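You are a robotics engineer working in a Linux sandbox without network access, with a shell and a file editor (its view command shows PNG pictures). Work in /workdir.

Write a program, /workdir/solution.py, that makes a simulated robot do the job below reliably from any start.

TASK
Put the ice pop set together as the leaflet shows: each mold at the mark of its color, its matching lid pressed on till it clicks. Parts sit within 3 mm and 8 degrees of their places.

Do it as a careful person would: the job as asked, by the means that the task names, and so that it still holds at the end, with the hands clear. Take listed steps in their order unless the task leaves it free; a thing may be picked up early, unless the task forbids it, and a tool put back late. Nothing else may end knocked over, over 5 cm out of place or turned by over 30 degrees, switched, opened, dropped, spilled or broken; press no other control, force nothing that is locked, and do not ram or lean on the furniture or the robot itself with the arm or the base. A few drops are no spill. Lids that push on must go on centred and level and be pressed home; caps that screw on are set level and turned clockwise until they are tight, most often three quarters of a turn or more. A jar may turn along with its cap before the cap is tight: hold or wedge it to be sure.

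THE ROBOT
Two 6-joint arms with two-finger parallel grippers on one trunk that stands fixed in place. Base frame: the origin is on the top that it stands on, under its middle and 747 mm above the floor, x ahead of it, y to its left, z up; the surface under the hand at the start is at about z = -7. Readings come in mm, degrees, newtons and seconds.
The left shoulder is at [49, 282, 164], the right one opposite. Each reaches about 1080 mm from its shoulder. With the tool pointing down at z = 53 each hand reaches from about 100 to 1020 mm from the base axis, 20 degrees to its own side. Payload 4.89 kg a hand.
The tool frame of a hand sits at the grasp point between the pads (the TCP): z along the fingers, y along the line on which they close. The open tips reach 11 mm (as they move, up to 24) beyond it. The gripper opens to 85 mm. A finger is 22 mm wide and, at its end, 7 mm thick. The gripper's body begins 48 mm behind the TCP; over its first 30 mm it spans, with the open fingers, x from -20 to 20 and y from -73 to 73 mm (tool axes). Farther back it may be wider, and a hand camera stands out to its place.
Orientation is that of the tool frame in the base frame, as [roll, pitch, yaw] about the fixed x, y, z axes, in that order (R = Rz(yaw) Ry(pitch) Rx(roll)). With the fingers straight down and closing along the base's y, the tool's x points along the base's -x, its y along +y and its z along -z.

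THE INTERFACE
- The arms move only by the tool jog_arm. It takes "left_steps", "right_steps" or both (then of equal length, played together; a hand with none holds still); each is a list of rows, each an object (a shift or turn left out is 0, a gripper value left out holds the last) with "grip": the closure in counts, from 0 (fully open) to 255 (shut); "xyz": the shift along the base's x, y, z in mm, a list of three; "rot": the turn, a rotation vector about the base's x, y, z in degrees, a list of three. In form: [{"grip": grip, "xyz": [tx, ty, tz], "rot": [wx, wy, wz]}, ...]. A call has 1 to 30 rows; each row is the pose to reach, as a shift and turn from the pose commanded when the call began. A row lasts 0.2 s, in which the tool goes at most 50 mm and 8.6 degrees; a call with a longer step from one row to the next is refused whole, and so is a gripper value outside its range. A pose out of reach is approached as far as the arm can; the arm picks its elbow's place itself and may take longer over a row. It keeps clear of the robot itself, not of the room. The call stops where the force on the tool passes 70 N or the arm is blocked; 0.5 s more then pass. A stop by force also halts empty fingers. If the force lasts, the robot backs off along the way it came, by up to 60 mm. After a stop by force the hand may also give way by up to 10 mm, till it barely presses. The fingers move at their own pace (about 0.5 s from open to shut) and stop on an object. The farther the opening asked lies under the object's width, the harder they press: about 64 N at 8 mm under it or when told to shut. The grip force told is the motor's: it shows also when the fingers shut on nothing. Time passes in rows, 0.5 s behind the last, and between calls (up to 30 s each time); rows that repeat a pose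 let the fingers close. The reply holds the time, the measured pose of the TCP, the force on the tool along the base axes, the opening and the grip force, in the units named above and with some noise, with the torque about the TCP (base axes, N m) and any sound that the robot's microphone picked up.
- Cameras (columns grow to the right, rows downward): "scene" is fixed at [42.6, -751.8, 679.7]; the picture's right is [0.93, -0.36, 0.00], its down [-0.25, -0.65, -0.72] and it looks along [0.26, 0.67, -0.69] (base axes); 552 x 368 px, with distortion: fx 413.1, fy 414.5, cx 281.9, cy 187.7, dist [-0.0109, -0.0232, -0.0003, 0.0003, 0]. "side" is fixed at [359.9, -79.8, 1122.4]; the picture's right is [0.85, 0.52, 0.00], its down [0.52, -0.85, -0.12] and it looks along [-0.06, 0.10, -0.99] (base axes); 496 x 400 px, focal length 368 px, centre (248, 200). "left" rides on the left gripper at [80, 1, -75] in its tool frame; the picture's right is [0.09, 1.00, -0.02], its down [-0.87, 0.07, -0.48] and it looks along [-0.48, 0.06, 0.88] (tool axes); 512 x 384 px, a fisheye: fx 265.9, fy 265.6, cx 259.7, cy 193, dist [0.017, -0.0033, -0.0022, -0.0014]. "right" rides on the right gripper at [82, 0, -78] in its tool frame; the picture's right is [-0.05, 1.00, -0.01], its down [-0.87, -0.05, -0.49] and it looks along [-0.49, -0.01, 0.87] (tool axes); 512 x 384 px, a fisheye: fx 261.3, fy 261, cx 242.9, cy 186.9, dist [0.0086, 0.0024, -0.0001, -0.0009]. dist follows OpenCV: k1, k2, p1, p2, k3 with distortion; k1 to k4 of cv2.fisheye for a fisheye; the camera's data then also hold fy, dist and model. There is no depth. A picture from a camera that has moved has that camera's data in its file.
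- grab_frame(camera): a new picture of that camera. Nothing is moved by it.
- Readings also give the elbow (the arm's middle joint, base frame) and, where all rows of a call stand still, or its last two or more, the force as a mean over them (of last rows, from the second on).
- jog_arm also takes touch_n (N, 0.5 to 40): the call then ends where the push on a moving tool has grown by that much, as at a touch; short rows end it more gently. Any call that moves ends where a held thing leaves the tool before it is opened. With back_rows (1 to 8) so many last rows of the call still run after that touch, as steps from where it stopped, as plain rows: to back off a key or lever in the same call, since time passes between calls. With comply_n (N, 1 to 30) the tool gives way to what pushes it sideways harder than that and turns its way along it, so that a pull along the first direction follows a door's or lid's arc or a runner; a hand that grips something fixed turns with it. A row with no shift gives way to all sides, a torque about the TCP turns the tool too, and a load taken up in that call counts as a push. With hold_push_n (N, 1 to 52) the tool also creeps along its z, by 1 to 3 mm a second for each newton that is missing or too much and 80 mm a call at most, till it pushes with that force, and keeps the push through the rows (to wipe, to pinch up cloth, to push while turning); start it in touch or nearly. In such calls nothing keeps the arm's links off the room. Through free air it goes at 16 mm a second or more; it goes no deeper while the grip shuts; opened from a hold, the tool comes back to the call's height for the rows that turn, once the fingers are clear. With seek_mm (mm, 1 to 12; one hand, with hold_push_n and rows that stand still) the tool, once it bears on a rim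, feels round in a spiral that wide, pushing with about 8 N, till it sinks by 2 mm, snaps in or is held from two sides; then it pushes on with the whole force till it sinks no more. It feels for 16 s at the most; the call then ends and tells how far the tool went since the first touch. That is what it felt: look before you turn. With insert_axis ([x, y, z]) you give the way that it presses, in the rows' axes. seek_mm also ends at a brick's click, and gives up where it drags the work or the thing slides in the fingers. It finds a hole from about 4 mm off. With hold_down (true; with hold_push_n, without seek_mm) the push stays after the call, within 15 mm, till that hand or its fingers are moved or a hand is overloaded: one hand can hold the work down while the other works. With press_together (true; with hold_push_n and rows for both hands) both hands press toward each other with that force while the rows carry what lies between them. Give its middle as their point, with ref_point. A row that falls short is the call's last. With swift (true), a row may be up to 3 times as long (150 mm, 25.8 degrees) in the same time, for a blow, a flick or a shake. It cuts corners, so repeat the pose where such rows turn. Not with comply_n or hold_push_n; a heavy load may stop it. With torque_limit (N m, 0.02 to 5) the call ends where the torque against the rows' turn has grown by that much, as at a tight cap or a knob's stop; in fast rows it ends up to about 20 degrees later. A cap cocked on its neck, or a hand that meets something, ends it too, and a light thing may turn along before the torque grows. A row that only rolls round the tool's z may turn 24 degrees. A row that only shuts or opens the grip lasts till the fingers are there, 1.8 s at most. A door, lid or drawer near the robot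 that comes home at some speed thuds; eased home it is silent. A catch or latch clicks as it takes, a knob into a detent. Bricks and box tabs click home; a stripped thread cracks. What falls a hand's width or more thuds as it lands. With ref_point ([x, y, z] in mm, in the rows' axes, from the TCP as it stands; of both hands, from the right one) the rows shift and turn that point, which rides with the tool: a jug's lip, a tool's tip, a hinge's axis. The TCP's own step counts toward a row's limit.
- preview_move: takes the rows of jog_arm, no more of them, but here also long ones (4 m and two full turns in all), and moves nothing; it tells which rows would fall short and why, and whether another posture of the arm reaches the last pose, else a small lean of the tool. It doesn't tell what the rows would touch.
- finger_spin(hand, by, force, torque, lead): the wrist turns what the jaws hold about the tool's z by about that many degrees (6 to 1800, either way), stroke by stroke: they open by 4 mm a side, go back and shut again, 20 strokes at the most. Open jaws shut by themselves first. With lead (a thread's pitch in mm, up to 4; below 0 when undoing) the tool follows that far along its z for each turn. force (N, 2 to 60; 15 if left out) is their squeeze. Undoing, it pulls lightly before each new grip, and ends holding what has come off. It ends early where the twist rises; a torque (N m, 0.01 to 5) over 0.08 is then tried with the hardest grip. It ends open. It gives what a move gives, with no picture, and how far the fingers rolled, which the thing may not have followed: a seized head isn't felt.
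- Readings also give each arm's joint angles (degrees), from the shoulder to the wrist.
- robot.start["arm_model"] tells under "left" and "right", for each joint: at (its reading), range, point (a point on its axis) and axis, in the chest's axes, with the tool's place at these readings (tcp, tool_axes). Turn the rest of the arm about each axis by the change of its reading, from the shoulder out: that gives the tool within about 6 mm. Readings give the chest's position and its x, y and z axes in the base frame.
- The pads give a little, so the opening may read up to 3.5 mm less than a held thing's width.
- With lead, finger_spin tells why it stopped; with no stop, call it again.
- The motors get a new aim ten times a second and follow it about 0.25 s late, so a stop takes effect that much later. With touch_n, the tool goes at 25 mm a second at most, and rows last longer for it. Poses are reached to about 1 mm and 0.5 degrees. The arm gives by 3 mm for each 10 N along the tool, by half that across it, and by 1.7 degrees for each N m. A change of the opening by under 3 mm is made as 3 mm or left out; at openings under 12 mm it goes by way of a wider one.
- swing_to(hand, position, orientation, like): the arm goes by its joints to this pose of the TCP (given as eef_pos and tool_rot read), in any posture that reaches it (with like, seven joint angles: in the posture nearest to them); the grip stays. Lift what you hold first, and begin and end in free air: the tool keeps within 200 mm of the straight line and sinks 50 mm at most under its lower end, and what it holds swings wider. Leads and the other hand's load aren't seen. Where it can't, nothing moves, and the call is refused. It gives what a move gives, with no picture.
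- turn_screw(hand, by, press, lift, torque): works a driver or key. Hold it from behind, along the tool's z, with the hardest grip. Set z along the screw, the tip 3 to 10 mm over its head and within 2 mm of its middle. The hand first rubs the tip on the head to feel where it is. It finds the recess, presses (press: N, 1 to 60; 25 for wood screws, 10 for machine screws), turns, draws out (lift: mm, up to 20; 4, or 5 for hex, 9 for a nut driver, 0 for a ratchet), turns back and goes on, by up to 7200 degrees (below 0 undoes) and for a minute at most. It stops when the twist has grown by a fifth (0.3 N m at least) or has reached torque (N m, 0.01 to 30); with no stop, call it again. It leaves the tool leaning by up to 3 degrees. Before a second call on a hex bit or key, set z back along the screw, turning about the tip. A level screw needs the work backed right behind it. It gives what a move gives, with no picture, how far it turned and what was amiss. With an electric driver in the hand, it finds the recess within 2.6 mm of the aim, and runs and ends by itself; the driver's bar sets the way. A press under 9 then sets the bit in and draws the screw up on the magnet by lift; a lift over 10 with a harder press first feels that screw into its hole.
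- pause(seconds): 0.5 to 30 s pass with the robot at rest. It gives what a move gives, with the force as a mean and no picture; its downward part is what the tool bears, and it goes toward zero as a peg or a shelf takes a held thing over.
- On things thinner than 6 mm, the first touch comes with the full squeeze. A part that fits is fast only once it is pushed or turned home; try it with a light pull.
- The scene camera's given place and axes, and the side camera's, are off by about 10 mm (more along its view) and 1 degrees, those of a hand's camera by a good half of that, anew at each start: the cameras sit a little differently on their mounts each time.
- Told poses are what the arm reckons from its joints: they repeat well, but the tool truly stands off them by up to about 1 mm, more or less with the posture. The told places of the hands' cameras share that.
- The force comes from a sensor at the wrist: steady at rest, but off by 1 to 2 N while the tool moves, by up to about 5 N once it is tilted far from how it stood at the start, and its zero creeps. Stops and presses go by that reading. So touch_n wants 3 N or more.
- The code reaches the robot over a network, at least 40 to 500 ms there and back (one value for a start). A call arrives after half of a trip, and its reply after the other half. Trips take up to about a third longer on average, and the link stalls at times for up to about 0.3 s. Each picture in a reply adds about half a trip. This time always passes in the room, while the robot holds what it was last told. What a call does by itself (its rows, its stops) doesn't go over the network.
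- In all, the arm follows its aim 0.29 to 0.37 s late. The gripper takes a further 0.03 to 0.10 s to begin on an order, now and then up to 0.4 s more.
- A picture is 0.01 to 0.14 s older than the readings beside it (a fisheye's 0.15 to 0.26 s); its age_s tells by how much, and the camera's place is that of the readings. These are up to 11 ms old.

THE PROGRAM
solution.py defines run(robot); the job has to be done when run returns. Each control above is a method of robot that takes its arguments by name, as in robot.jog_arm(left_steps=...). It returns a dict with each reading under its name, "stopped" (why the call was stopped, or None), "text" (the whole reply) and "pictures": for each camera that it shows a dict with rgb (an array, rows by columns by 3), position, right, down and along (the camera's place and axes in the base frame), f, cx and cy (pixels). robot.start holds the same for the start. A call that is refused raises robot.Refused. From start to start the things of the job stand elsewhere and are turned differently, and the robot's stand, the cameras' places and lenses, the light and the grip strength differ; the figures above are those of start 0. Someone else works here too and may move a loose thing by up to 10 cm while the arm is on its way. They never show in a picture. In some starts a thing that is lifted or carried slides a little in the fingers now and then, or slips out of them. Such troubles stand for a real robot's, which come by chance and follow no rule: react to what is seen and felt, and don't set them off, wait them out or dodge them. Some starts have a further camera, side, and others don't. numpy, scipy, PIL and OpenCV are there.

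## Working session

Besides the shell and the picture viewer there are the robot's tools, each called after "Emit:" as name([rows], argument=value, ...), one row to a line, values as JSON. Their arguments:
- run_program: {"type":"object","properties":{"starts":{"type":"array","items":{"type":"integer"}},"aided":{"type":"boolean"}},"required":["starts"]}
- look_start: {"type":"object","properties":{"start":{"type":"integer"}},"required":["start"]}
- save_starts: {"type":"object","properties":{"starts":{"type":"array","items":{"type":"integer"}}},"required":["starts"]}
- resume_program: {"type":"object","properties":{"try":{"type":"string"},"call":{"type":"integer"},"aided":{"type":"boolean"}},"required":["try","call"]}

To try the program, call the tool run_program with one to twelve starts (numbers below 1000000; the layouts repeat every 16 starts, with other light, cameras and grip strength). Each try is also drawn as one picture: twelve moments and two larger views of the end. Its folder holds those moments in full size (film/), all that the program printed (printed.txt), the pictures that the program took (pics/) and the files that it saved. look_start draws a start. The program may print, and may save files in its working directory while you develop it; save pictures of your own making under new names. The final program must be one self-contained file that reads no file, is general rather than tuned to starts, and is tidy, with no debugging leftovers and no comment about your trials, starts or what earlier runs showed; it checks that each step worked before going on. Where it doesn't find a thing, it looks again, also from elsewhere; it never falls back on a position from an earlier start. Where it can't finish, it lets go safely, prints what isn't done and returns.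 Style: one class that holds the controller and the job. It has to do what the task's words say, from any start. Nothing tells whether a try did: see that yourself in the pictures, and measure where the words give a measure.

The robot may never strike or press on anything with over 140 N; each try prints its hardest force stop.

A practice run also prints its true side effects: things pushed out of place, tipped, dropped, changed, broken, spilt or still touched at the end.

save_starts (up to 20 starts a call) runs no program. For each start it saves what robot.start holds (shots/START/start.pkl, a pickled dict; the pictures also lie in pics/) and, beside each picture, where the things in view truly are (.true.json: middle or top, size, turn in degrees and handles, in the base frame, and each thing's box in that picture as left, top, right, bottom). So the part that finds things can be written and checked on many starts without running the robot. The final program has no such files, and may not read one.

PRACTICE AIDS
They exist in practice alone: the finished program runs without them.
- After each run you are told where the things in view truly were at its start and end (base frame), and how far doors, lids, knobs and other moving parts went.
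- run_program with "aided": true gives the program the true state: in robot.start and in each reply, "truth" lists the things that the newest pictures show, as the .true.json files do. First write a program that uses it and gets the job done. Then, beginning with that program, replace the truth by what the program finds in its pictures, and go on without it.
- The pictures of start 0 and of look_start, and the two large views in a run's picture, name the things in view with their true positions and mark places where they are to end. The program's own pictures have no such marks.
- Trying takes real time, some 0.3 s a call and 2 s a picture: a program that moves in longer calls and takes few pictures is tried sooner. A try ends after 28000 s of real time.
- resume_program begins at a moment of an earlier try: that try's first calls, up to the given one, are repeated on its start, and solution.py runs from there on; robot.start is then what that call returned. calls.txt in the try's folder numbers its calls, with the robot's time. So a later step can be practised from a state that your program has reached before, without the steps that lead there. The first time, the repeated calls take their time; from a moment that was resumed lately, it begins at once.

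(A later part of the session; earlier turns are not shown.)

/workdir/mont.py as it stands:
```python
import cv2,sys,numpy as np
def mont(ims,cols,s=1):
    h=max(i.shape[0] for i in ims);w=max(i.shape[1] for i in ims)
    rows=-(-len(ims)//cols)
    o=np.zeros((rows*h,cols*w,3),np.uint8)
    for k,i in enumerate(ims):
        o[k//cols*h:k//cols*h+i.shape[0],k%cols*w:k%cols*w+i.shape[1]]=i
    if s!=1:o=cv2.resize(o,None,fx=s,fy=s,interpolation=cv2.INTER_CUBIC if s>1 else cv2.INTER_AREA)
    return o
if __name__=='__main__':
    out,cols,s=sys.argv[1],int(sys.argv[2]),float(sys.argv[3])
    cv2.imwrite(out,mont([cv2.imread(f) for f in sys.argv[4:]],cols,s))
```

Emit:
run_program(starts=[4800,4802,4804,4806,4808,4809,4810,4811,4812,4813,4814,4827])

```text
start 4800: the program ran to its end; ended at 2077 s after 894 calls; force stops 0; side effects: none; picture: runs/034_start4800/film.png
truly, at the start (base frame, mm): ice pop stand middle [286.0, -5.0, 29.0], turned -71.0 degrees; mold frame middle [456.0, 69.0, 13.0], turned -64.0 degrees; ice pop mold middle [218.0, 254.0, 8.0], turned -89.0 degrees; ice pop mold middle [156.0, 163.0, 8.0], turned -113.0 degrees; ice pop mold middle [185.0, 371.0, 8.0], turned -84.0 degrees; ice pop mold middle [316.0, 443.0, 8.0], turned -63.0 degrees; ice pop mold middle [346.0, 216.0, 8.0], turned -77.0 degrees; ice pop mold middle [341.0, 310.0, 8.0], turned -90.0 degrees; stick lid middle [432.0, -421.0, 12.0], turned 136.0 degrees; stick lid middle [511.0, -243.0, 12.0], turned 16.0 degrees; stick lid middle [310.0, -232.0, 51.0], turned 101.0 degrees; stick lid middle [217.0, -437.0, 12.0], turned 147.0 degrees; stick lid middle [612.0, -295.0, 12.0], turned -55.0 degrees; stick lid middle [249.0, -243.0, 51.0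], turned 101.0 degrees; ice pop set leaflet middle [673.0, 63.0, 124.0], turned -78.0 degrees; drying block middle [318.0, -275.0, 22.0], turned -79.0 degrees
truly, at the end (base frame, mm): ice pop stand middle [286.0, -7.0, 29.0], turned -73.0 degrees; mold frame middle [286.0, -6.0, 73.0], turned 108.0 degrees; ice pop mold middle [338.0, -63.0, 48.0], turned 108.0 degrees; ice pop mold middle [318.0, 4.0, 48.0], turned 107.0 degrees; ice pop mold middle [296.0, 70.0, 48.0], turned 108.0 degrees; ice pop mold middle [277.0, -82.0, 48.0], turned 107.0 degrees; ice pop mold middle [256.0, -16.0, 48.0], turned 107.0 degrees; ice pop mold middle [235.0, 51.0, 48.0], turned 108.0 degrees; stick lid middle [338.0, -63.0, 85.0], turned -72.0 degrees; stick lid middle [318.0, 4.0, 85.0], turned -72.0 degrees; stick lid middle [296.0, 70.0, 85.0], turned -72.0 degrees; stick lid middle [277.0, -82.0, 85.0], turned 107.0 degrees; stick lid middle [256.0, -16.0, 85.0], turned -72.0 degrees; stick lid middle [235.0, 51.0, 85.0], turned -72.0 degrees
The set is put together.

start 4802: the program ran to its end; ended at 1725 s after 879 calls; force stops 0; side effects: none; picture: runs/034_start4802/film.png
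truly, at the start (base frame, mm): ice pop stand middle [205.0, 33.0, 32.0], turned -3.0 degrees; mold frame middle [448.0, -75.0, 16.0], turned -77.0 degrees; ice pop mold middle [272.0, 322.0, 11.0], turned -133.0 degrees; ice pop mold middle [447.0, 137.0, 11.0], turned -88.0 degrees; ice pop mold middle [334.0, 425.0, 11.0], turned -90.0 degrees; ice pop mold middle [543.0, 395.0, 11.0], turned -74.0 degrees; ice pop mold middle [216.0, 236.0, 11.0], turned -115.0 degrees; ice pop mold middle [417.0, 296.0, 11.0], turned -79.0 degrees; stick lid middle [310.0, -415.0, 15.0], turned 89.0 degrees; stick lid middle [501.0, -220.0, 15.0], turned -91.0 degrees; stick lid middle [222.0, -149.0, 15.0], turned -82.0 degrees; stick lid middle [37.0, -164.0, 15.0], turned 133.0 degrees; stick lid middle [385.0, -458.0, 15.0], turned 53.0 degrees; stick lid middle [295.0, -237.0, 54.0], turned 88.0 degrees; ice pop set leaflet middle [667.0, -95.0, 131.0], turned -97.0 degrees; drying block middle [294.0, -282.0, 25.0], turned -92.0 degrees
truly, at the end (base frame, mm): ice pop stand middle [207.0, 31.0, 32.0], turned -3.0 degrees; mold frame middle [208.0, 31.0, 77.0], turned 177.0 degrees; ice pop mold middle [281.0, 60.0, 51.0], turned -2.0 degrees; ice pop mold middle [209.0, 63.0, 51.0], turned -3.0 degrees; ice pop mold middle [139.0, 67.0, 51.0], turned -3.0 degrees; ice pop mold middle [276.0, -4.0, 51.0], turned -3.0 degrees; ice pop mold middle [206.0, -1.0, 51.0], turned 177.0 degrees; ice pop mold middle [136.0, 3.0, 51.0], turned -3.0 degrees; stick lid middle [281.0, 60.0, 88.0], turned 177.0 degrees; stick lid middle [209.0, 63.0, 88.0], turned 177.0 degrees; stick lid middle [139.0, 67.0, 88.0], turned 177.0 degrees; stick lid middle [276.0, -4.0, 88.0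], turned -3.0 degrees; stick lid middle [206.0, -1.0, 88.0], turned -3.0 degrees; stick lid middle [136.0, 3.0, 88.0], turned 176.0 degrees
The set is put together.

start 4804: the program ran to its end; ended at 1649 s after 892 calls; force stops 0; side effects: none; picture: runs/034_start4804/film.png
truly, at the start (base frame, mm): ice pop stand middle [235.0, 27.0, 31.0], turned 86.0 degrees; mold frame middle [453.0, 14.0, 15.0], turned -96.0 degrees; ice pop mold middle [528.0, 213.0, 10.0], turned -77.0 degrees; ice pop mold middle [366.0, 246.0, 10.0], turned 107.0 degrees; ice pop mold middle [339.0, 478.0, 10.0], turned -84.0 degrees; ice pop mold middle [431.0, 356.0, 10.0], turned -59.0 degrees; ice pop mold middle [257.0, 224.0, 10.0], turned 89.0 degrees; ice pop mold middle [256.0, 352.0, 10.0], turned -83.0 degrees; stick lid middle [251.0, -376.0, 14.0], turned -75.0 degrees; stick lid middle [481.0, -266.0, 14.0], turned -69.0 degrees; stick lid middle [173.0, -153.0, 14.0], turned 160.0 degrees; stick lid middle [75.0, -250.0, 14.0], turned 89.0 degrees; stick lid middle [404.0, -326.0, 14.0], turned -55.0 degrees; stick lid middle [306.0, -173.0, 52.0], turned 72.0 degrees; ice pop set leaflet middle [666.0, -6.0, 122.0], turned -100.0 degrees; drying block middle [293.0, -214.0, 24.0], turned -108.0 degrees
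truly, at the end (base frame, mm): ice pop stand middle [235.0, 27.0, 31.0], turned 86.0 degrees; mold frame middle [235.0, 27.0, 74.0], turned -94.0 degrees; ice pop mold middle [209.0, 99.0, 49.0], turned 86.0 degrees; ice pop mold middle [204.0, 30.0, 49.0], turned 86.0 degrees; ice pop mold middle [199.0, -39.0, 49.0], turned -95.0 degrees; ice pop mold middle [272.0, 94.0, 49.0], turned 85.0 degrees; ice pop mold middle [267.0, 26.0, 49.0], turned 86.0 degrees; ice pop mold middle [262.0, -43.0, 49.0], turned 86.0 degrees; stick lid middle [209.0, 99.0, 85.0], turned 86.0 degrees; stick lid middle [204.0, 30.0, 85.0], turned -94.0 degrees; stick lid middle [199.0, -39.0, 85.0], turned -94.0 degrees; stick lid middle [272.0, 94.0, 85.0], turned -94.0 degrees; stick lid middle [267.0, 26.0, 85.0], turned -94.0 degrees; stick lid middle [262.0, -43.0, 85.0], turned 86.0 degrees
yellow mold: the yellow mold has slipped from the left hand
orange lid: the orange lid has slid in the right hand
The set is put together.

start 4806: the program ran to its end; ended at 1551 s after 813 calls; force stops 0; side effects: none; picture: runs/034_start4806/film.png
truly, at the start (base frame, mm): ice pop stand middle [231.0, 14.0, 35.0], turned 162.0 degrees; mold frame middle [462.0, 32.0, 20.0], turned -91.0 degrees; ice pop mold middle [393.0, 286.0, 15.0], turned -83.0 degrees; ice pop mold middle [218.0, 215.0, 15.0], turned -101.0 degrees; ice pop mold middle [342.0, 210.0, 15.0], turned 88.0 degrees; ice pop mold middle [293.0, 423.0, 15.0], turned -84.0 degrees; ice pop mold middle [460.0, 392.0, 15.0], turned 81.0 degrees; ice pop mold middle [214.0, 326.0, 15.0], turned -82.0 degrees; stick lid middle [232.0, -349.0, 57.0], turned 94.0 degrees; stick lid middle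 [453.0, -232.0, 18.0], turned 143.0 degrees; stick lid middle [272.0, -175.0, 18.0], turned 18.0 degrees; stick lid middle [171.0, -344.0, 57.0], turned -101.0 degrees; stick lid middle [432.0, -364.0, 18.0], turned -25.0 degrees; stick lid middle [239.0, -261.0, 57.0], turned -87.0 degrees; ice pop set leaflet middle [687.0, 3.0, 141.0], turned -90.0 degrees
truly, at the end (base frame, mm): ice pop stand middle [230.0, 15.0, 35.0], turned 162.0 degrees; mold frame middle [230.0, 15.0, 79.0], turned -18.0 degrees; ice pop mold middle [152.0, 6.0, 54.0], turned 162.0 degrees; ice pop mold middle [219.0, -15.0, 54.0], turned -19.0 degrees; ice pop mold middle [286.0, -36.0, 54.0], turned -18.0 degrees; ice pop mold middle [173.0, 68.0, 54.0], turned -18.0 degrees; ice pop mold middle [239.0, 46.0, 54.0], turned -17.0 degrees; ice pop mold middle [305.0, 24.0, 54.0], turned 163.0 degrees; stick lid middle [152.0, 6.0, 90.0], turned -18.0 degrees; stick lid middle [219.0, -15.0, 90.0], turned -18.0 degrees; stick lid middle [286.0, -36.0, 90.0], turned -18.0 degrees; stick lid middle [173.0, 68.0, 90.0], turned 162.0 degrees; stick lid middle [239.0, 46.0, 90.0], turned -18.0 degrees; stick lid middle [305.0, 24.0, 90.0], turned 163.0 degrees
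The set is put together.

start 4808: the program ran to its end; ended at 1354 s after 806 calls; force stops 0; side effects: none; picture: runs/034_start4808/film.png
truly, at the start (base frame, mm): ice pop stand middle [289.0, 29.0, 25.0], turned -12.0 degrees; mold frame middle [514.0, -13.0, 10.0], turned -89.0 degrees; ice pop mold middle [250.0, 427.0, 5.0], turned -114.0 degrees; ice pop mold middle [264.0, 218.0, 5.0], turned -82.0 degrees; ice pop mold middle [521.0, 149.0, 5.0], turned -85.0 degrees; ice pop mold middle [499.0, 428.0, 5.0], turned -81.0 degrees; ice pop mold middle [568.0, 245.0, 5.0], turned -108.0 degrees; ice pop mold middle [380.0, 254.0, 5.0], turned -91.0 degrees; stick lid middle [475.0, -421.0, 9.0], turned -144.0 degrees; stick lid middle [457.0, -204.0, 45.0], turned 53.0 degrees; stick lid middle [79.0, -132.0, 9.0], turned -71.0 degrees; stick lid middle [190.0, -375.0, 9.0], turned -158.0 degrees; stick lid middle [506.0, -234.0, 45.0], turned 58.0 degrees; stick lid middle [463.0, -305.0, 45.0], turned -122.0 degrees; drying block middle [435.0, -239.0, 18.0], turned -122.0 degrees; ice pop set leaflet middle [703.0, -27.0, 131.0], turned -92.0 degrees
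truly, at the end (base frame, mm): ice pop stand middle [289.0, 29.0, 25.0], turned -12.0 degrees; mold frame middle [289.0, 29.0, 66.0], turned -12.0 degrees; ice pop mold middle [219.0, 14.0, 42.0], turned -12.0 degrees; ice pop mold middle [283.0, 0.0, 42.0], turned -12.0 degrees; ice pop mold middle [348.0, -13.0, 42.0], turned -12.0 degrees; ice pop mold middle [231.0, 73.0, 42.0], turned -11.0 degrees; ice pop mold middle [295.0, 58.0, 42.0], turned -12.0 degrees; ice pop mold middle [360.0, 46.0, 42.0], turned 168.0 degrees; stick lid middle [219.0, 14.0, 77.0], turned 169.0 degrees; stick lid middle [283.0, 0.0, 77.0], turned 169.0 degrees; stick lid middle [348.0, -13.0, 77.0], turned -12.0 degrees; stick lid middle [231.0, 73.0, 77.0], turned 168.0 degrees; stick lid middle [295.0, 58.0, 77.0], turned -12.0 degrees; stick lid middle [360.0, 46.0, 77.0], turned -12.0 degrees
The set is put together.

start 4809: the simulator could not run this start; take another

start 4810: the program ran to its end; ended at 1738 s after 923 calls; force stops 0; side effects: none; picture: runs/034_start4810/film.png
truly, at the start (base frame, mm): ice pop stand middle [269.0, -60.0, 24.0], turned -102.0 degrees; mold frame middle [492.0, -84.0, 9.0], turned -100.0 degrees; ice pop mold middle [418.0, 242.0, 5.0], turned -102.0 degrees; ice pop mold middle [451.0, 350.0, 5.0], turned -101.0 degrees; ice pop mold middle [325.0, 365.0, 5.0], turned -59.0 degrees; ice pop mold middle [457.0, 161.0, 5.0], turned 91.0 degrees; ice pop mold middle [172.0, 195.0, 5.0], turned 70.0 degrees; ice pop mold middle [280.0, 204.0, 5.0], turned -85.0 degrees; stick lid middle [391.0, -509.0, 8.0], turned 44.0 degrees; stick lid middle [430.0, -278.0, 8.0], turned -5.0 degrees; stick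 lid middle [213.0, -229.0, 8.0], turned 71.0 degrees; stick lid middle [306.0, -326.0, 44.0], turned 83.0 degrees; stick lid middle [582.0, -338.0, 8.0], turned 136.0 degrees; stick lid middle [254.0, -412.0, 44.0], turned -73.0 degrees; ice pop set leaflet middle [689.0, -54.0, 123.0], turned -96.0 degrees; drying block middle [309.0, -367.0, 18.0], turned -86.0 degrees
truly, at the end (base frame, mm): ice pop stand middle [268.0, -58.0, 24.0], turned -102.0 degrees; mold frame middle [268.0, -58.0, 65.0], turned -102.0 degrees; ice pop mold middle [253.0, 13.0, 42.0], turned -103.0 degrees; ice pop mold middle [239.0, -52.0, 42.0], turned 77.0 degrees; ice pop mold middle [224.0, -117.0, 42.0], turned 78.0 degrees; ice pop mold middle [311.0, -1.0, 42.0], turned 78.0 degrees; ice pop mold middle [297.0, -64.0, 42.0], turned 78.0 degrees; ice pop mold middle [283.0, -128.0, 42.0], turned 78.0 degrees; stick lid middle [253.0, 13.0, 76.0], turned -103.0 degrees; stick lid middle [239.0, -52.0, 76.0], turned -104.0 degrees; stick lid middle [224.0, -117.0, 76.0], turned -103.0 degrees; stick lid middle [311.0, -1.0, 76.0], turned 77.0 degrees; stick lid middle [297.0, -64.0, 76.0], turned -102.0 degrees; stick lid middle [283.0, -128.0, 76.0], turned 78.0 degrees
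red mold: the red mold has slipped from the left hand
yellow lid: the yellow lid has slipped from the right hand
yellow lid: the yellow lid has slid in the right hand
The set is put together.

start 4811: the program ran to its end; ended at 1650 s after 943 calls; force stops 0; side effects: none; picture: runs/034_start4811/film.png
truly, at the start (base frame, mm): ice pop stand middle [204.0, -20.0, 32.0], turned -134.0 degrees; mold frame middle [458.0, -41.0, 17.0], turned -90.0 degrees; ice pop mold middle [201.0, 195.0, 12.0], turned -136.0 degrees; ice pop mold middle [417.0, 299.0, 12.0], turned -57.0 degrees; ice pop mold middle [326.0, 463.0, 12.0], turned -126.0 degrees; ice pop mold middle [448.0, 453.0, 12.0], turned -94.0 degrees; ice pop mold middle [333.0, 183.0, 12.0], turned -67.0 degrees; ice pop mold middle [287.0, 331.0, 12.0], turned -122.0 degrees; stick lid middle [330.0, -427.0, 16.0], turned -66.0 degrees; stick lid middle [339.0, -232.0, 53.0], turned -101.0 degrees; stick lid middle [162.0, -206.0, 16.0], turned 169.0 degrees; stick lid middle [236.0, -428.0, 16.0], turned -148.0 degrees; stick lid middle [506.0, -295.0, 16.0], turned 141.0 degrees; stick lid middle [399.0, -243.0, 53.0], turned 78.0 degrees; ice pop set leaflet middle [688.0, -10.0, 122.0], turned -99.0 degrees; drying block middle [331.0, -274.0, 26.0], turned -101.0 degrees
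truly, at the end (base frame, mm): ice pop stand middle [201.0, -21.0, 32.0], turned -136.0 degrees; mold frame middle [201.0, -20.0, 75.0], turned -136.0 degrees; ice pop mold middle [229.0, 50.0, 50.0], turned 44.0 degrees; ice pop mold middle [179.0, 2.0, 50.0], turned 43.0 degrees; ice pop mold middle [130.0, -44.0, 50.0], turned 44.0 degrees; ice pop mold middle [271.0, 4.0, 50.0], turned 44.0 degrees; ice pop mold middle [223.0, -43.0, 50.0], turned 44.0 degrees; ice pop mold middle [174.0, -90.0, 50.0], turned 44.0 degrees; stick lid middle [229.0, 50.0, 86.0], turned -136.0 degrees; stick lid middle [179.0, 2.0, 86.0], turned -136.0 degrees; stick lid middle [130.0, -44.0, 86.0], turned -136.0 degrees; stick lid middle [271.0, 4.0, 86.0], turned 44.0 degrees; stick lid middle [223.0, -43.0, 86.0], turned -135.0 degrees; stick lid middle [174.0, -90.0, 86.0], turned 44.0 degrees
yellow mold: the yellow mold isn't seen in the left hand
yellow mold: the yellow mold isn't seen in the left hand
yellow mold: the yellow mold isn't seen in the left hand
green lid: the green lid has slipped from the right hand
orange lid: the orange lid has slipped from the right hand
The set is put together.

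start 4812: the program ran to its end; ended at 713 s after 406 calls; force stops 0; side effects: none; picture: runs/034_start4812/film.png
truly, at the start (base frame, mm): ice pop stand middle [231.0, 102.0, 27.0], turned -20.0 degrees; mold frame middle [469.0, 139.0, 11.0], turned -107.0 degrees; ice pop mold middle [426.0, 351.0, 6.0], turned -103.0 degrees; ice pop mold middle [287.0, 276.0, 6.0], turned -71.0 degrees; ice pop mold middle [274.0, 425.0, 6.0], turned 62.0 degrees; ice pop mold middle [397.0, 429.0, 6.0], turned 85.0 degrees; ice pop mold middle [533.0, 433.0, 6.0], turned 84.0 degrees; ice pop mold middle [280.0, 534.0, 6.0], turned 82.0 degrees; stick lid middle [380.0, -210.0, 48.0], turned 92.0 degrees; stick lid middle [458.0, -39.0, 10.0], turned 46.0 degrees; stick lid middle [162.0, -106.0, 10.0], turned -178.0 degrees; stick lid middle [195.0, -239.0, 10.0], turned 159.0 degrees; stick lid middle [609.0, -153.0, 10.0], turned -175.0 degrees; stick lid middle [408.0, -35.0, 10.0], turned -23.0 degrees; drying block middle [379.0, -167.0, 20.0], turned -88.0 degrees; ice pop set leaflet middle [720.0, 173.0, 118.0], turned -90.0 degrees
truly, at the end (base frame, mm): ice pop stand middle [232.0, 102.0, 27.0], turned -20.0 degrees; mold frame middle [233.0, 102.0, 70.0], turned -20.0 degrees; ice pop mold middle [426.0, 351.0, 6.0], turned -103.0 degrees; ice pop mold middle [287.0, 276.0, 6.0], turned -71.0 degrees; ice pop mold middle [274.0, 425.0, 6.0], turned 62.0 degrees; ice pop mold middle [179.0, 156.0, 45.0], turned 160.0 degrees; ice pop mold middle [244.0, 132.0, 45.0], turned -20.0 degrees; ice pop mold middle [274.0, 570.0, 6.0], turned 102.0 degrees; stick lid middle [380.0, -210.0, 48.0], turned 92.0 degrees; stick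 lid middle [458.0, -39.0, 10.0], turned 46.0 degrees; stick lid middle [162.0, -106.0, 10.0], turned -178.0 degrees; stick lid middle [195.0, -239.0, 10.0], turned 159.0 degrees; stick lid middle [609.0, -153.0, 10.0], turned -175.0 degrees; stick lid middle [408.0, -35.0, 10.0], turned -23.0 degrees
purple mold: no hand can get at the purple mold
purple mold: no hand can get at the purple mold
purple mold: no hand can get at the purple mold
purple mold: no hand can get at the purple mold
purple mold: no hand can get at the purple mold
purple mold: no hand can get at the purple mold
green mold: the left hand fell short: stopped in row 6 (left hand): the held thing left the tool; the commanded pose is now the measured one
green mold: the green mold has slipped from the left hand
purple mold: no hand can get at the purple mold
purple mold: no hand can get at the purple mold
purple mold: no hand can get at the purple mold
purple mold: no hand can get at the purple mold
purple mold: no hand can get at the purple mold
purple mold: no hand can get at the purple mold
Giving up: a step of the leaflet can't be finished
Not in place: purple mold, yellow mold, orange mold, red mold, purple lid, blue lid, green lid, yellow lid, orange lid, red lid

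start 4813: the program ran to its end; ended at 1773 s after 938 calls; force stops 0; side effects: none; picture: runs/034_start4813/film.png
truly, at the start (base frame, mm): ice pop stand middle [233.0, -58.0, 33.0], turned -121.0 degrees; mold frame middle [478.0, -61.0, 17.0], turned -99.0 degrees; ice pop mold middle [302.0, 186.0, 12.0], turned 87.0 degrees; ice pop mold middle [489.0, 148.0, 12.0], turned -62.0 degrees; ice pop mold middle [203.0, 312.0, 12.0], turned -98.0 degrees; ice pop mold middle [487.0, 384.0, 12.0], turned -104.0 degrees; ice pop mold middle [523.0, 260.0, 12.0], turned 94.0 degrees; ice pop mold middle [334.0, 262.0, 12.0], turned -84.0 degrees; stick lid middle [377.0, -627.0, 16.0], turned 82.0 degrees; stick lid middle [419.0, -277.0, 16.0], turned 67.0 degrees; stick lid middle [303.0, -314.0, 56.0], turned 89.0 degrees; stick lid middle [233.0, -447.0, 56.0], turned -48.0 degrees; stick lid middle [553.0, -323.0, 16.0], turned 156.0 degrees; stick lid middle [239.0, -313.0, 56.0], turned 89.0 degrees; ice pop set leaflet middle [700.0, -54.0, 129.0], turned -94.0 degrees; drying block middle [302.0, -359.0, 26.0], turned -91.0 degrees
truly, at the end (base frame, mm): ice pop stand middle [227.0, -66.0, 33.0], turned -124.0 degrees; mold frame middle [227.0, -65.0, 79.0], turned -124.0 degrees; ice pop mold middle [240.0, 14.0, 53.0], turned 56.0 degrees; ice pop mold middle [198.0, -47.0, 53.0], turned 56.0 degrees; ice pop mold middle [158.0, -108.0, 53.0], turned 57.0 degrees; ice pop mold middle [294.0, -23.0, 53.0], turned 56.0 degrees; ice pop mold middle [254.0, -83.0, 53.0], turned 57.0 degrees; ice pop mold middle [215.0, -143.0, 53.0], turned 57.0 degrees; stick lid middle [240.0, 14.0, 91.0], turned -124.0 degrees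; stick lid middle [198.0, -47.0, 91.0], turned 57.0 degrees; stick lid middle [158.0, -108.0, 91.0], turned -123.0 degrees; stick lid middle [294.0, -23.0, 91.0], turned -124.0 degrees; stick lid middle [254.0, -83.0, 91.0], turned -123.0 degrees; stick lid middle [215.0, -143.0, 91.0], turned 57.0 degrees; drying block middle [302.0, -359.0, 26.0], turned -91.0 degrees
yellow lid: the yellow lid hasn't gone in
red lid: the red lid has slipped from the right hand
red lid: the red lid has slipped from the right hand
The set is put together.

start 4814: the program ran to its end; ended at 1734 s after 857 calls; force stops 0; side effects: none; picture: runs/034_start4814/film.png
truly, at the start (base frame, mm): ice pop stand middle [194.0, -8.0, 34.0], turned 53.0 degrees; mold frame middle [468.0, -64.0, 18.0], turned -89.0 degrees; ice pop mold middle [450.0, 253.0, 13.0], turned -72.0 degrees; ice pop mold middle [244.0, 375.0, 13.0], turned -86.0 degrees; ice pop mold middle [448.0, 121.0, 13.0], turned 94.0 degrees; ice pop mold middle [585.0, 326.0, 13.0], turned -73.0 degrees; ice pop mold middle [329.0, 196.0, 13.0], turned 67.0 degrees; ice pop mold middle [210.0, 266.0, 13.0], turned -107.0 degrees; stick lid middle [335.0, -542.0, 17.0], turned 22.0 degrees; stick lid middle [561.0, -391.0, 17.0], turned -168.0 degrees; stick lid middle [328.0, -273.0, 55.0], turned 82.0 degrees; stick lid middle [244.0, -390.0, 55.0], turned -147.0 degrees; stick lid middle [444.0, -482.0, 17.0], turned -28.0 degrees; stick lid middle [267.0, -264.0, 55.0], turned 82.0 degrees; ice pop set leaflet middle [701.0, -98.0, 141.0], turned -95.0 degrees; drying block middle [322.0, -316.0, 27.0], turned -98.0 degrees
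truly, at the end (base frame, mm): ice pop stand middle [193.0, -8.0, 34.0], turned 53.0 degrees; mold frame middle [193.0, -8.0, 77.0], turned -127.0 degrees; ice pop mold middle [210.0, 66.0, 52.0], turned 53.0 degrees; ice pop mold middle [168.0, 12.0, 52.0], turned 53.0 degrees; ice pop mold middle [125.0, -44.0, 52.0], turned 53.0 degrees; ice pop mold middle [259.0, 28.0, 52.0], turned 53.0 degrees; ice pop mold middle [218.0, -27.0, 52.0], turned 53.0 degrees; ice pop mold middle [176.0, -83.0, 52.0], turned 53.0 degrees; stick lid middle [210.0, 66.0, 89.0], turned -128.0 degrees; stick lid middle [168.0, 12.0, 89.0], turned -127.0 degrees; stick lid middle [125.0, -44.0, 89.0], turned -128.0 degrees; stick lid middle [259.0, 28.0, 89.0], turned -127.0 degrees; stick lid middle [218.0, -27.0, 89.0], turned -128.0 degrees; stick lid middle [176.0, -83.0, 89.0], turned 53.0 degrees; drying block middle [322.0, -316.0, 27.0], turned -98.0 degrees
The set is put together.

start 4827: the program ran to its end; ended at 2415 s after 1064 calls; force stops 0; side effects: none; picture: runs/034_start4827/film.png
truly, at the start (base frame, mm): ice pop stand middle [204.0, -20.0, 32.0], turned -134.0 degrees; mold frame middle [458.0, -41.0, 17.0], turned -90.0 degrees; ice pop mold middle [201.0, 195.0, 12.0], turned -136.0 degrees; ice pop mold middle [417.0, 299.0, 12.0], turned -57.0 degrees; ice pop mold middle [326.0, 463.0, 12.0], turned -126.0 degrees; ice pop mold middle [448.0, 453.0, 12.0], turned -94.0 degrees; ice pop mold middle [333.0, 183.0, 12.0], turned -67.0 degrees; ice pop mold middle [287.0, 331.0, 12.0], turned -122.0 degrees; stick lid middle [331.0, -427.0, 16.0], turned -66.0 degrees; stick lid middle [339.0, -232.0, 53.0], turned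 -101.0 degrees; stick lid middle [162.0, -208.0, 16.0], turned 169.0 degrees; stick lid middle [251.0, -417.0, 16.0], turned -179.0 degrees; stick lid middle [504.0, -298.0, 16.0], turned 141.0 degrees; stick lid middle [399.0, -243.0, 53.0], turned 78.0 degrees; ice pop set leaflet middle [688.0, -10.0, 122.0], turned -99.0 degrees; drying block middle [331.0, -274.0, 26.0], turned -101.0 degrees
truly, at the end (base frame, mm): ice pop stand middle [204.0, -24.0, 32.0], turned -138.0 degrees; mold frame middle [205.0, -23.0, 75.0], turned 42.0 degrees; ice pop mold middle [175.0, -92.0, 50.0], turned 41.0 degrees; ice pop mold middle [226.0, -46.0, 50.0], turned -137.0 degrees; ice pop mold middle [276.0, -1.0, 50.0], turned 42.0 degrees; ice pop mold middle [134.0, -46.0, 50.0], turned 42.0 degrees; ice pop mold middle [184.0, 0.0, 50.0], turned 42.0 degrees; ice pop mold middle [234.0, 45.0, 50.0], turned 42.0 degrees; stick lid middle [175.0, -92.0, 86.0], turned -139.0 degrees; stick lid middle [226.0, -46.0, 86.0], turned -137.0 degrees; stick lid middle [276.0, -1.0, 86.0], turned 42.0 degrees; stick lid middle [134.0, -46.0, 86.0], turned 42.0 degrees; stick lid middle [184.0, 0.0, 86.0], turned 42.0 degrees; stick lid middle [234.0, 45.0, 86.0], turned 42.0 degrees
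white frame: the teal stand wasn't where it had been
orange mold: the orange mold has slipped from the left hand
red mold: the red mold has slipped from the left hand
blue lid: the blue lid has slipped from the left hand
yellow lid: the yellow lid has slid in the right hand
yellow lid: the yellow lid has slipped from the left hand
The set is put together.
```

```bash
cd /workdir && ls && wc -l src/* solution.py && cmp solution.py solution_v4.py && echo same
```

```text
__pycache__
a.py
b.py
base.py
build.sh
cal0.py
cam.py
det_test.py
ed.py
endpics.py
exp.py
geo.py
held_test.py
insp_test.py
lg.sh
lib.py
mk_held.py
mk_insp.py
mont.py
off.py
pics
plan_test.py
pp.py
raw.py
reach_test.py
runs
shots
solution.py
solution_v1_8of8.py
solution_v2.py
solution_v3.py
solution_v4.py
src
start0
truth.py
v
vs.py
   422 src/10_head.py
   235 src/20_arm.py
   283 src/30_see.py
   208 src/40_know.py
   186 src/50_plan.py
   242 src/60_hand.py
    72 src/70_job.py
     4 src/90_main.py
    28 src/dev.py
    75 src/t_fault.py
    74 src/t_fault2.py
    55 src/t_job.py
    19 src/t_survey.py
  1652 solution.py
  3555 total
same
```

```bash
cd /workdir && cat raw.py off.py pp.py endpics.py; ls -d */ | head; ls tries 2>/dev/null | tail -20
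```

```text
from off import *
def rawview(j,run,a):
    h={'L':'left','R':'right'}[a[-1]]; n=f'/workdir/runs/{run}/pics/%03d_%s'%(int(a[:-1]),h)
    s=json.load(open(n+'.json'))
    v=SimpleNamespace(hand=h,raw=cv2.imread(n+'.png')[...,::-1],told=pose_of(Rotation.from_matrix(np.array([s['right'],s['down'],s['along']]).T).as_matrix(),s['position']),
        focal=np.array([s['f'],s['fy']]),centre=np.array([s['cx'],s['cy']]),lens=np.r_[s['dist'][::-1],1.0],robot=TRUNK)
    return j.develop(v)
from lib import *
import glob,json,truth
def fake(s):
    st=pickle.load(open(f'/workdir/shots/{s}/start.pkl','rb'))
    return IcePopJob(SimpleNamespace(start=st,Refused=Exception))
def load(run):
    s=int(run.split('start')[1]); j=fake(0)
    d=pickle.load(open(f'/workdir/runs/{run}/survey.pkl','rb'))
    vars(j).update(d['state']); true_poses.scale=j.scale
    return j,[j.develop(SimpleNamespace(**v)) for v in d['views']],s
RUNS=['006_start%d'%k for k in (0,1,18,3,4,5,8,12)]+['008_start%d'%k for k in (7,9,13,14)]
WALLS={0:(12,612),1:(1.5,564),2:(-11,614),3:(-8,590),4:(-9.5,686),5:(-1,654),7:(-1.5,570),8:(-.5,604),9:(-12,648),12:(3,714),13:(-2,560),14:(-4.5,556)}
def world(s):
    j=fake(s); tr=truth.things(s); T=true_poses(tr); j.scale=true_poses.scale; j.surveyed=True
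    cols={'mold':list(COLORS),'lid':list(COLORS)}
    for (k,p),t in zip(T,tr):
        if k in cols:
            if k=='lid' and t['tilt']>109: p=p@turn(90*Z)
            j.parts[k,cols[k].pop()].pose=p
        else: getattr(j,k).pose=p
        if k=='stand': j.table=p[2,3]
        if k=='leaflet': lf=t
    q=j.leaflet.pose@shift([0,-lf['size'][1]/2-8,0]); q[2,3]=j.table; j.leaflet.pose=q@turn(55*X)
    yaw,off=WALLS.get(s%16,(lf['yaw']+90,q[1,3]+580))
    j.bounds['left']=(np.array([330,off,0]),turn(yaw*Z)[:3,1]); j.bounds['far']=(apply(q,[0,220,0]),q[:3,1])
    return j
LAYOUTS=[0,1,18,3,4,5,6,7,8,9,10,11,12,13,14,15]
from mont import mont
def show(run,calls,cols=3,s=1,out='v/a.png',crop=None):
    j,vs,_=load(run); ims=[]
    for c in calls:
        v=vs[c] if c<0 else min(vs,key=lambda v:abs(v.call-c))
        ts=[SimpleNamespace(**t) for t in v.things]; j.leaflet=ts[3]
        im=draw(j,v,[(j.pieces(t),t.pose,(255,0,255)) for t in ts if t.pose is not None],s)
        if crop: im=im[crop[1]*s:crop[3]*s,crop[0]*s:crop[2]*s].copy()
        cv2.putText(im,'%d %s'%(v.call,v.hand),(3,14),0,.5,(0,255,255)); ims.append(im)
    cv2.imwrite(out,mont(ims,cols))
def at(run,call):
    j,vs,_=load(run); k=int(np.argmin([abs(v.call-call) for v in vs])); v=vs[k]
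    for t,d in zip(j.things,v.things): vars(t).update(d)
    j.held={h:n and [t for t in j.things if t.name==n][0] for h,n in v.held.items()}
    j.reading=getattr(v,'reading',j.reading)
    return j,vs[:k+1]
if __name__=='__main__':
    import sys; show(sys.argv[1],[int(a) for a in sys.argv[2:]])
def terr(j,t,pose,v):
    c=[q@turn(a*Z)@shift(j.middle(t)) for k,q in true_poses(v.truth) if k==t.kind for a in(0,180)]
    e=min((difference(q,pose@shift(j.middle(t))) for q in c),key=lambda d:length(d[0])+length(d[1]))
    return '%s %s'%((e[0]@pose[:3,:3]).round(1),(e[1]@pose[:3,:3]).round(1))
def gaps(j,arm,other,boxes):
    links = np.r_[arm.fore, arm.head] + [0, 0, 0, 8]
    outer = np.r_[links, arm.gripper]
    moving = np.r_[outer, arm.upper]
    d=dict(box=box_gap(moving, boxes), trunk=sphere_gap(outer, TRUNK), other=sphere_gap(moving, other.whole),
                   self1=sphere_gap(np.r_[arm.head, arm.gripper], np.r_[arm.foot, arm.upper]),
                   self2=sphere_gap(arm.gripper, arm.fore),
                   table=5 * (outer[:, 2] - outer[:, 3] - j.table).min(),
                   **{k:((point - outer[:, :3]) @ outward - outer[:, 3]).min() for k,(point, outward) in j.bounds.items()})
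    return {k:round(float(v)) for k,v in d.items() if v<70}
def put(j,h,tool):
    j.reading=dict(j.reading)
    j.reading[h+'_tool_rot']=Rotation.from_matrix(tool[:3,:3]).as_euler('xyz',degrees=True); j.reading[h+'_eef_pos']=tool[:3,3]
    j.reading[h+'_joint angles']=np.insert(j.solve(h,tool),2,0)
import re
_c={}
def at(run,call):
    if run not in _c: _c.clear(); _c[run]=load(run)
    j,vs,_=_c[run]; k=int(np.argmin([abs(v.call-call) for v in vs])); v=vs[k]
    for t,d in zip(j.things,v.things): vars(t).update(d)
    j.held={h:n and [t for t in j.things if t.name==n][0] for h,n in v.held.items()}
    j.reading=getattr(v,'reading',j.reading)
    return j,vs[:k+1]
def named(j,n): return [t for t in j.things if t.name==n][0]
def err(j,t,pose,v):
    c=[q@turn(a*Z)@shift(j.middle(t)) for k,q in true_poses(v.truth) if k==t.kind for a in(0,180)]
    if not c: return np.array([np.nan]*2)
    e=min((difference(q,pose@shift(j.middle(t))) for q in c),key=lambda d:length(d[0])+length(d[1]))
    return np.array([length(e[0]),length(e[1])])
def shows(items,cols=3,s=1,crop=None,out='v/a.png'):
    ims=[]
    for r,c in items:
        j,vs=at(r,c); v=vs[-1]
        im=draw(j,v,[(j.pieces(t),t.pose,(255,0,255)) for t in j.things if t.pose is not None],s)
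        if crop: im=im[crop[1]*s:crop[3]*s,crop[0]*s:crop[2]*s].copy()
        cv2.putText(im,'%s %d %s'%(r[9:],v.call,v.hand),(3,14),0,.5,(0,255,255)); ims.append(im)
    cv2.imwrite(out,mont(ims,cols))
import cv2,numpy as np,sys
ims=[]
for a in sys.argv[1:]:
    if 'start' in a: r=a; continue
    n='%03d_%s'%(int(a[:-1]),{'L':'left','R':'right'}[a[-1]])
    im=cv2.imread(f'runs/{r}/pics/{n}.png'); cv2.putText(im,r[9:]+' '+n,(5,20),0,0.6,(0,255,255),2); ims.append(im)
while len(ims)%4: ims.append(ims[0]*0)
cv2.imwrite('v/a.png',np.vstack([np.hstack(ims[i:i+4]) for i in range(0,len(ims),4)]))
import cv2,numpy as np,glob,sys,os
ims=[]
for pat in sys.argv[1:]:
  for r in sorted(glob.glob(f'runs/{pat}_start*')):
    fs=sorted(glob.glob(r+'/pics/*.png'),key=lambda f:int(os.path.basename(f).split('_')[0]))
    im=cv2.imread(fs[-2]); cv2.putText(im,r[9:],(5,20),0,0.6,(0,255,255),2); ims.append(im)
while len(ims)%4: ims.append(ims[0]*0)
cv2.imwrite('v/a.png',np.vstack([np.hstack(ims[i:i+4]) for i in range(0,len(ims),4)]))
__pycache__/
pics/
runs/
shots/
src/
start0/
v/
```

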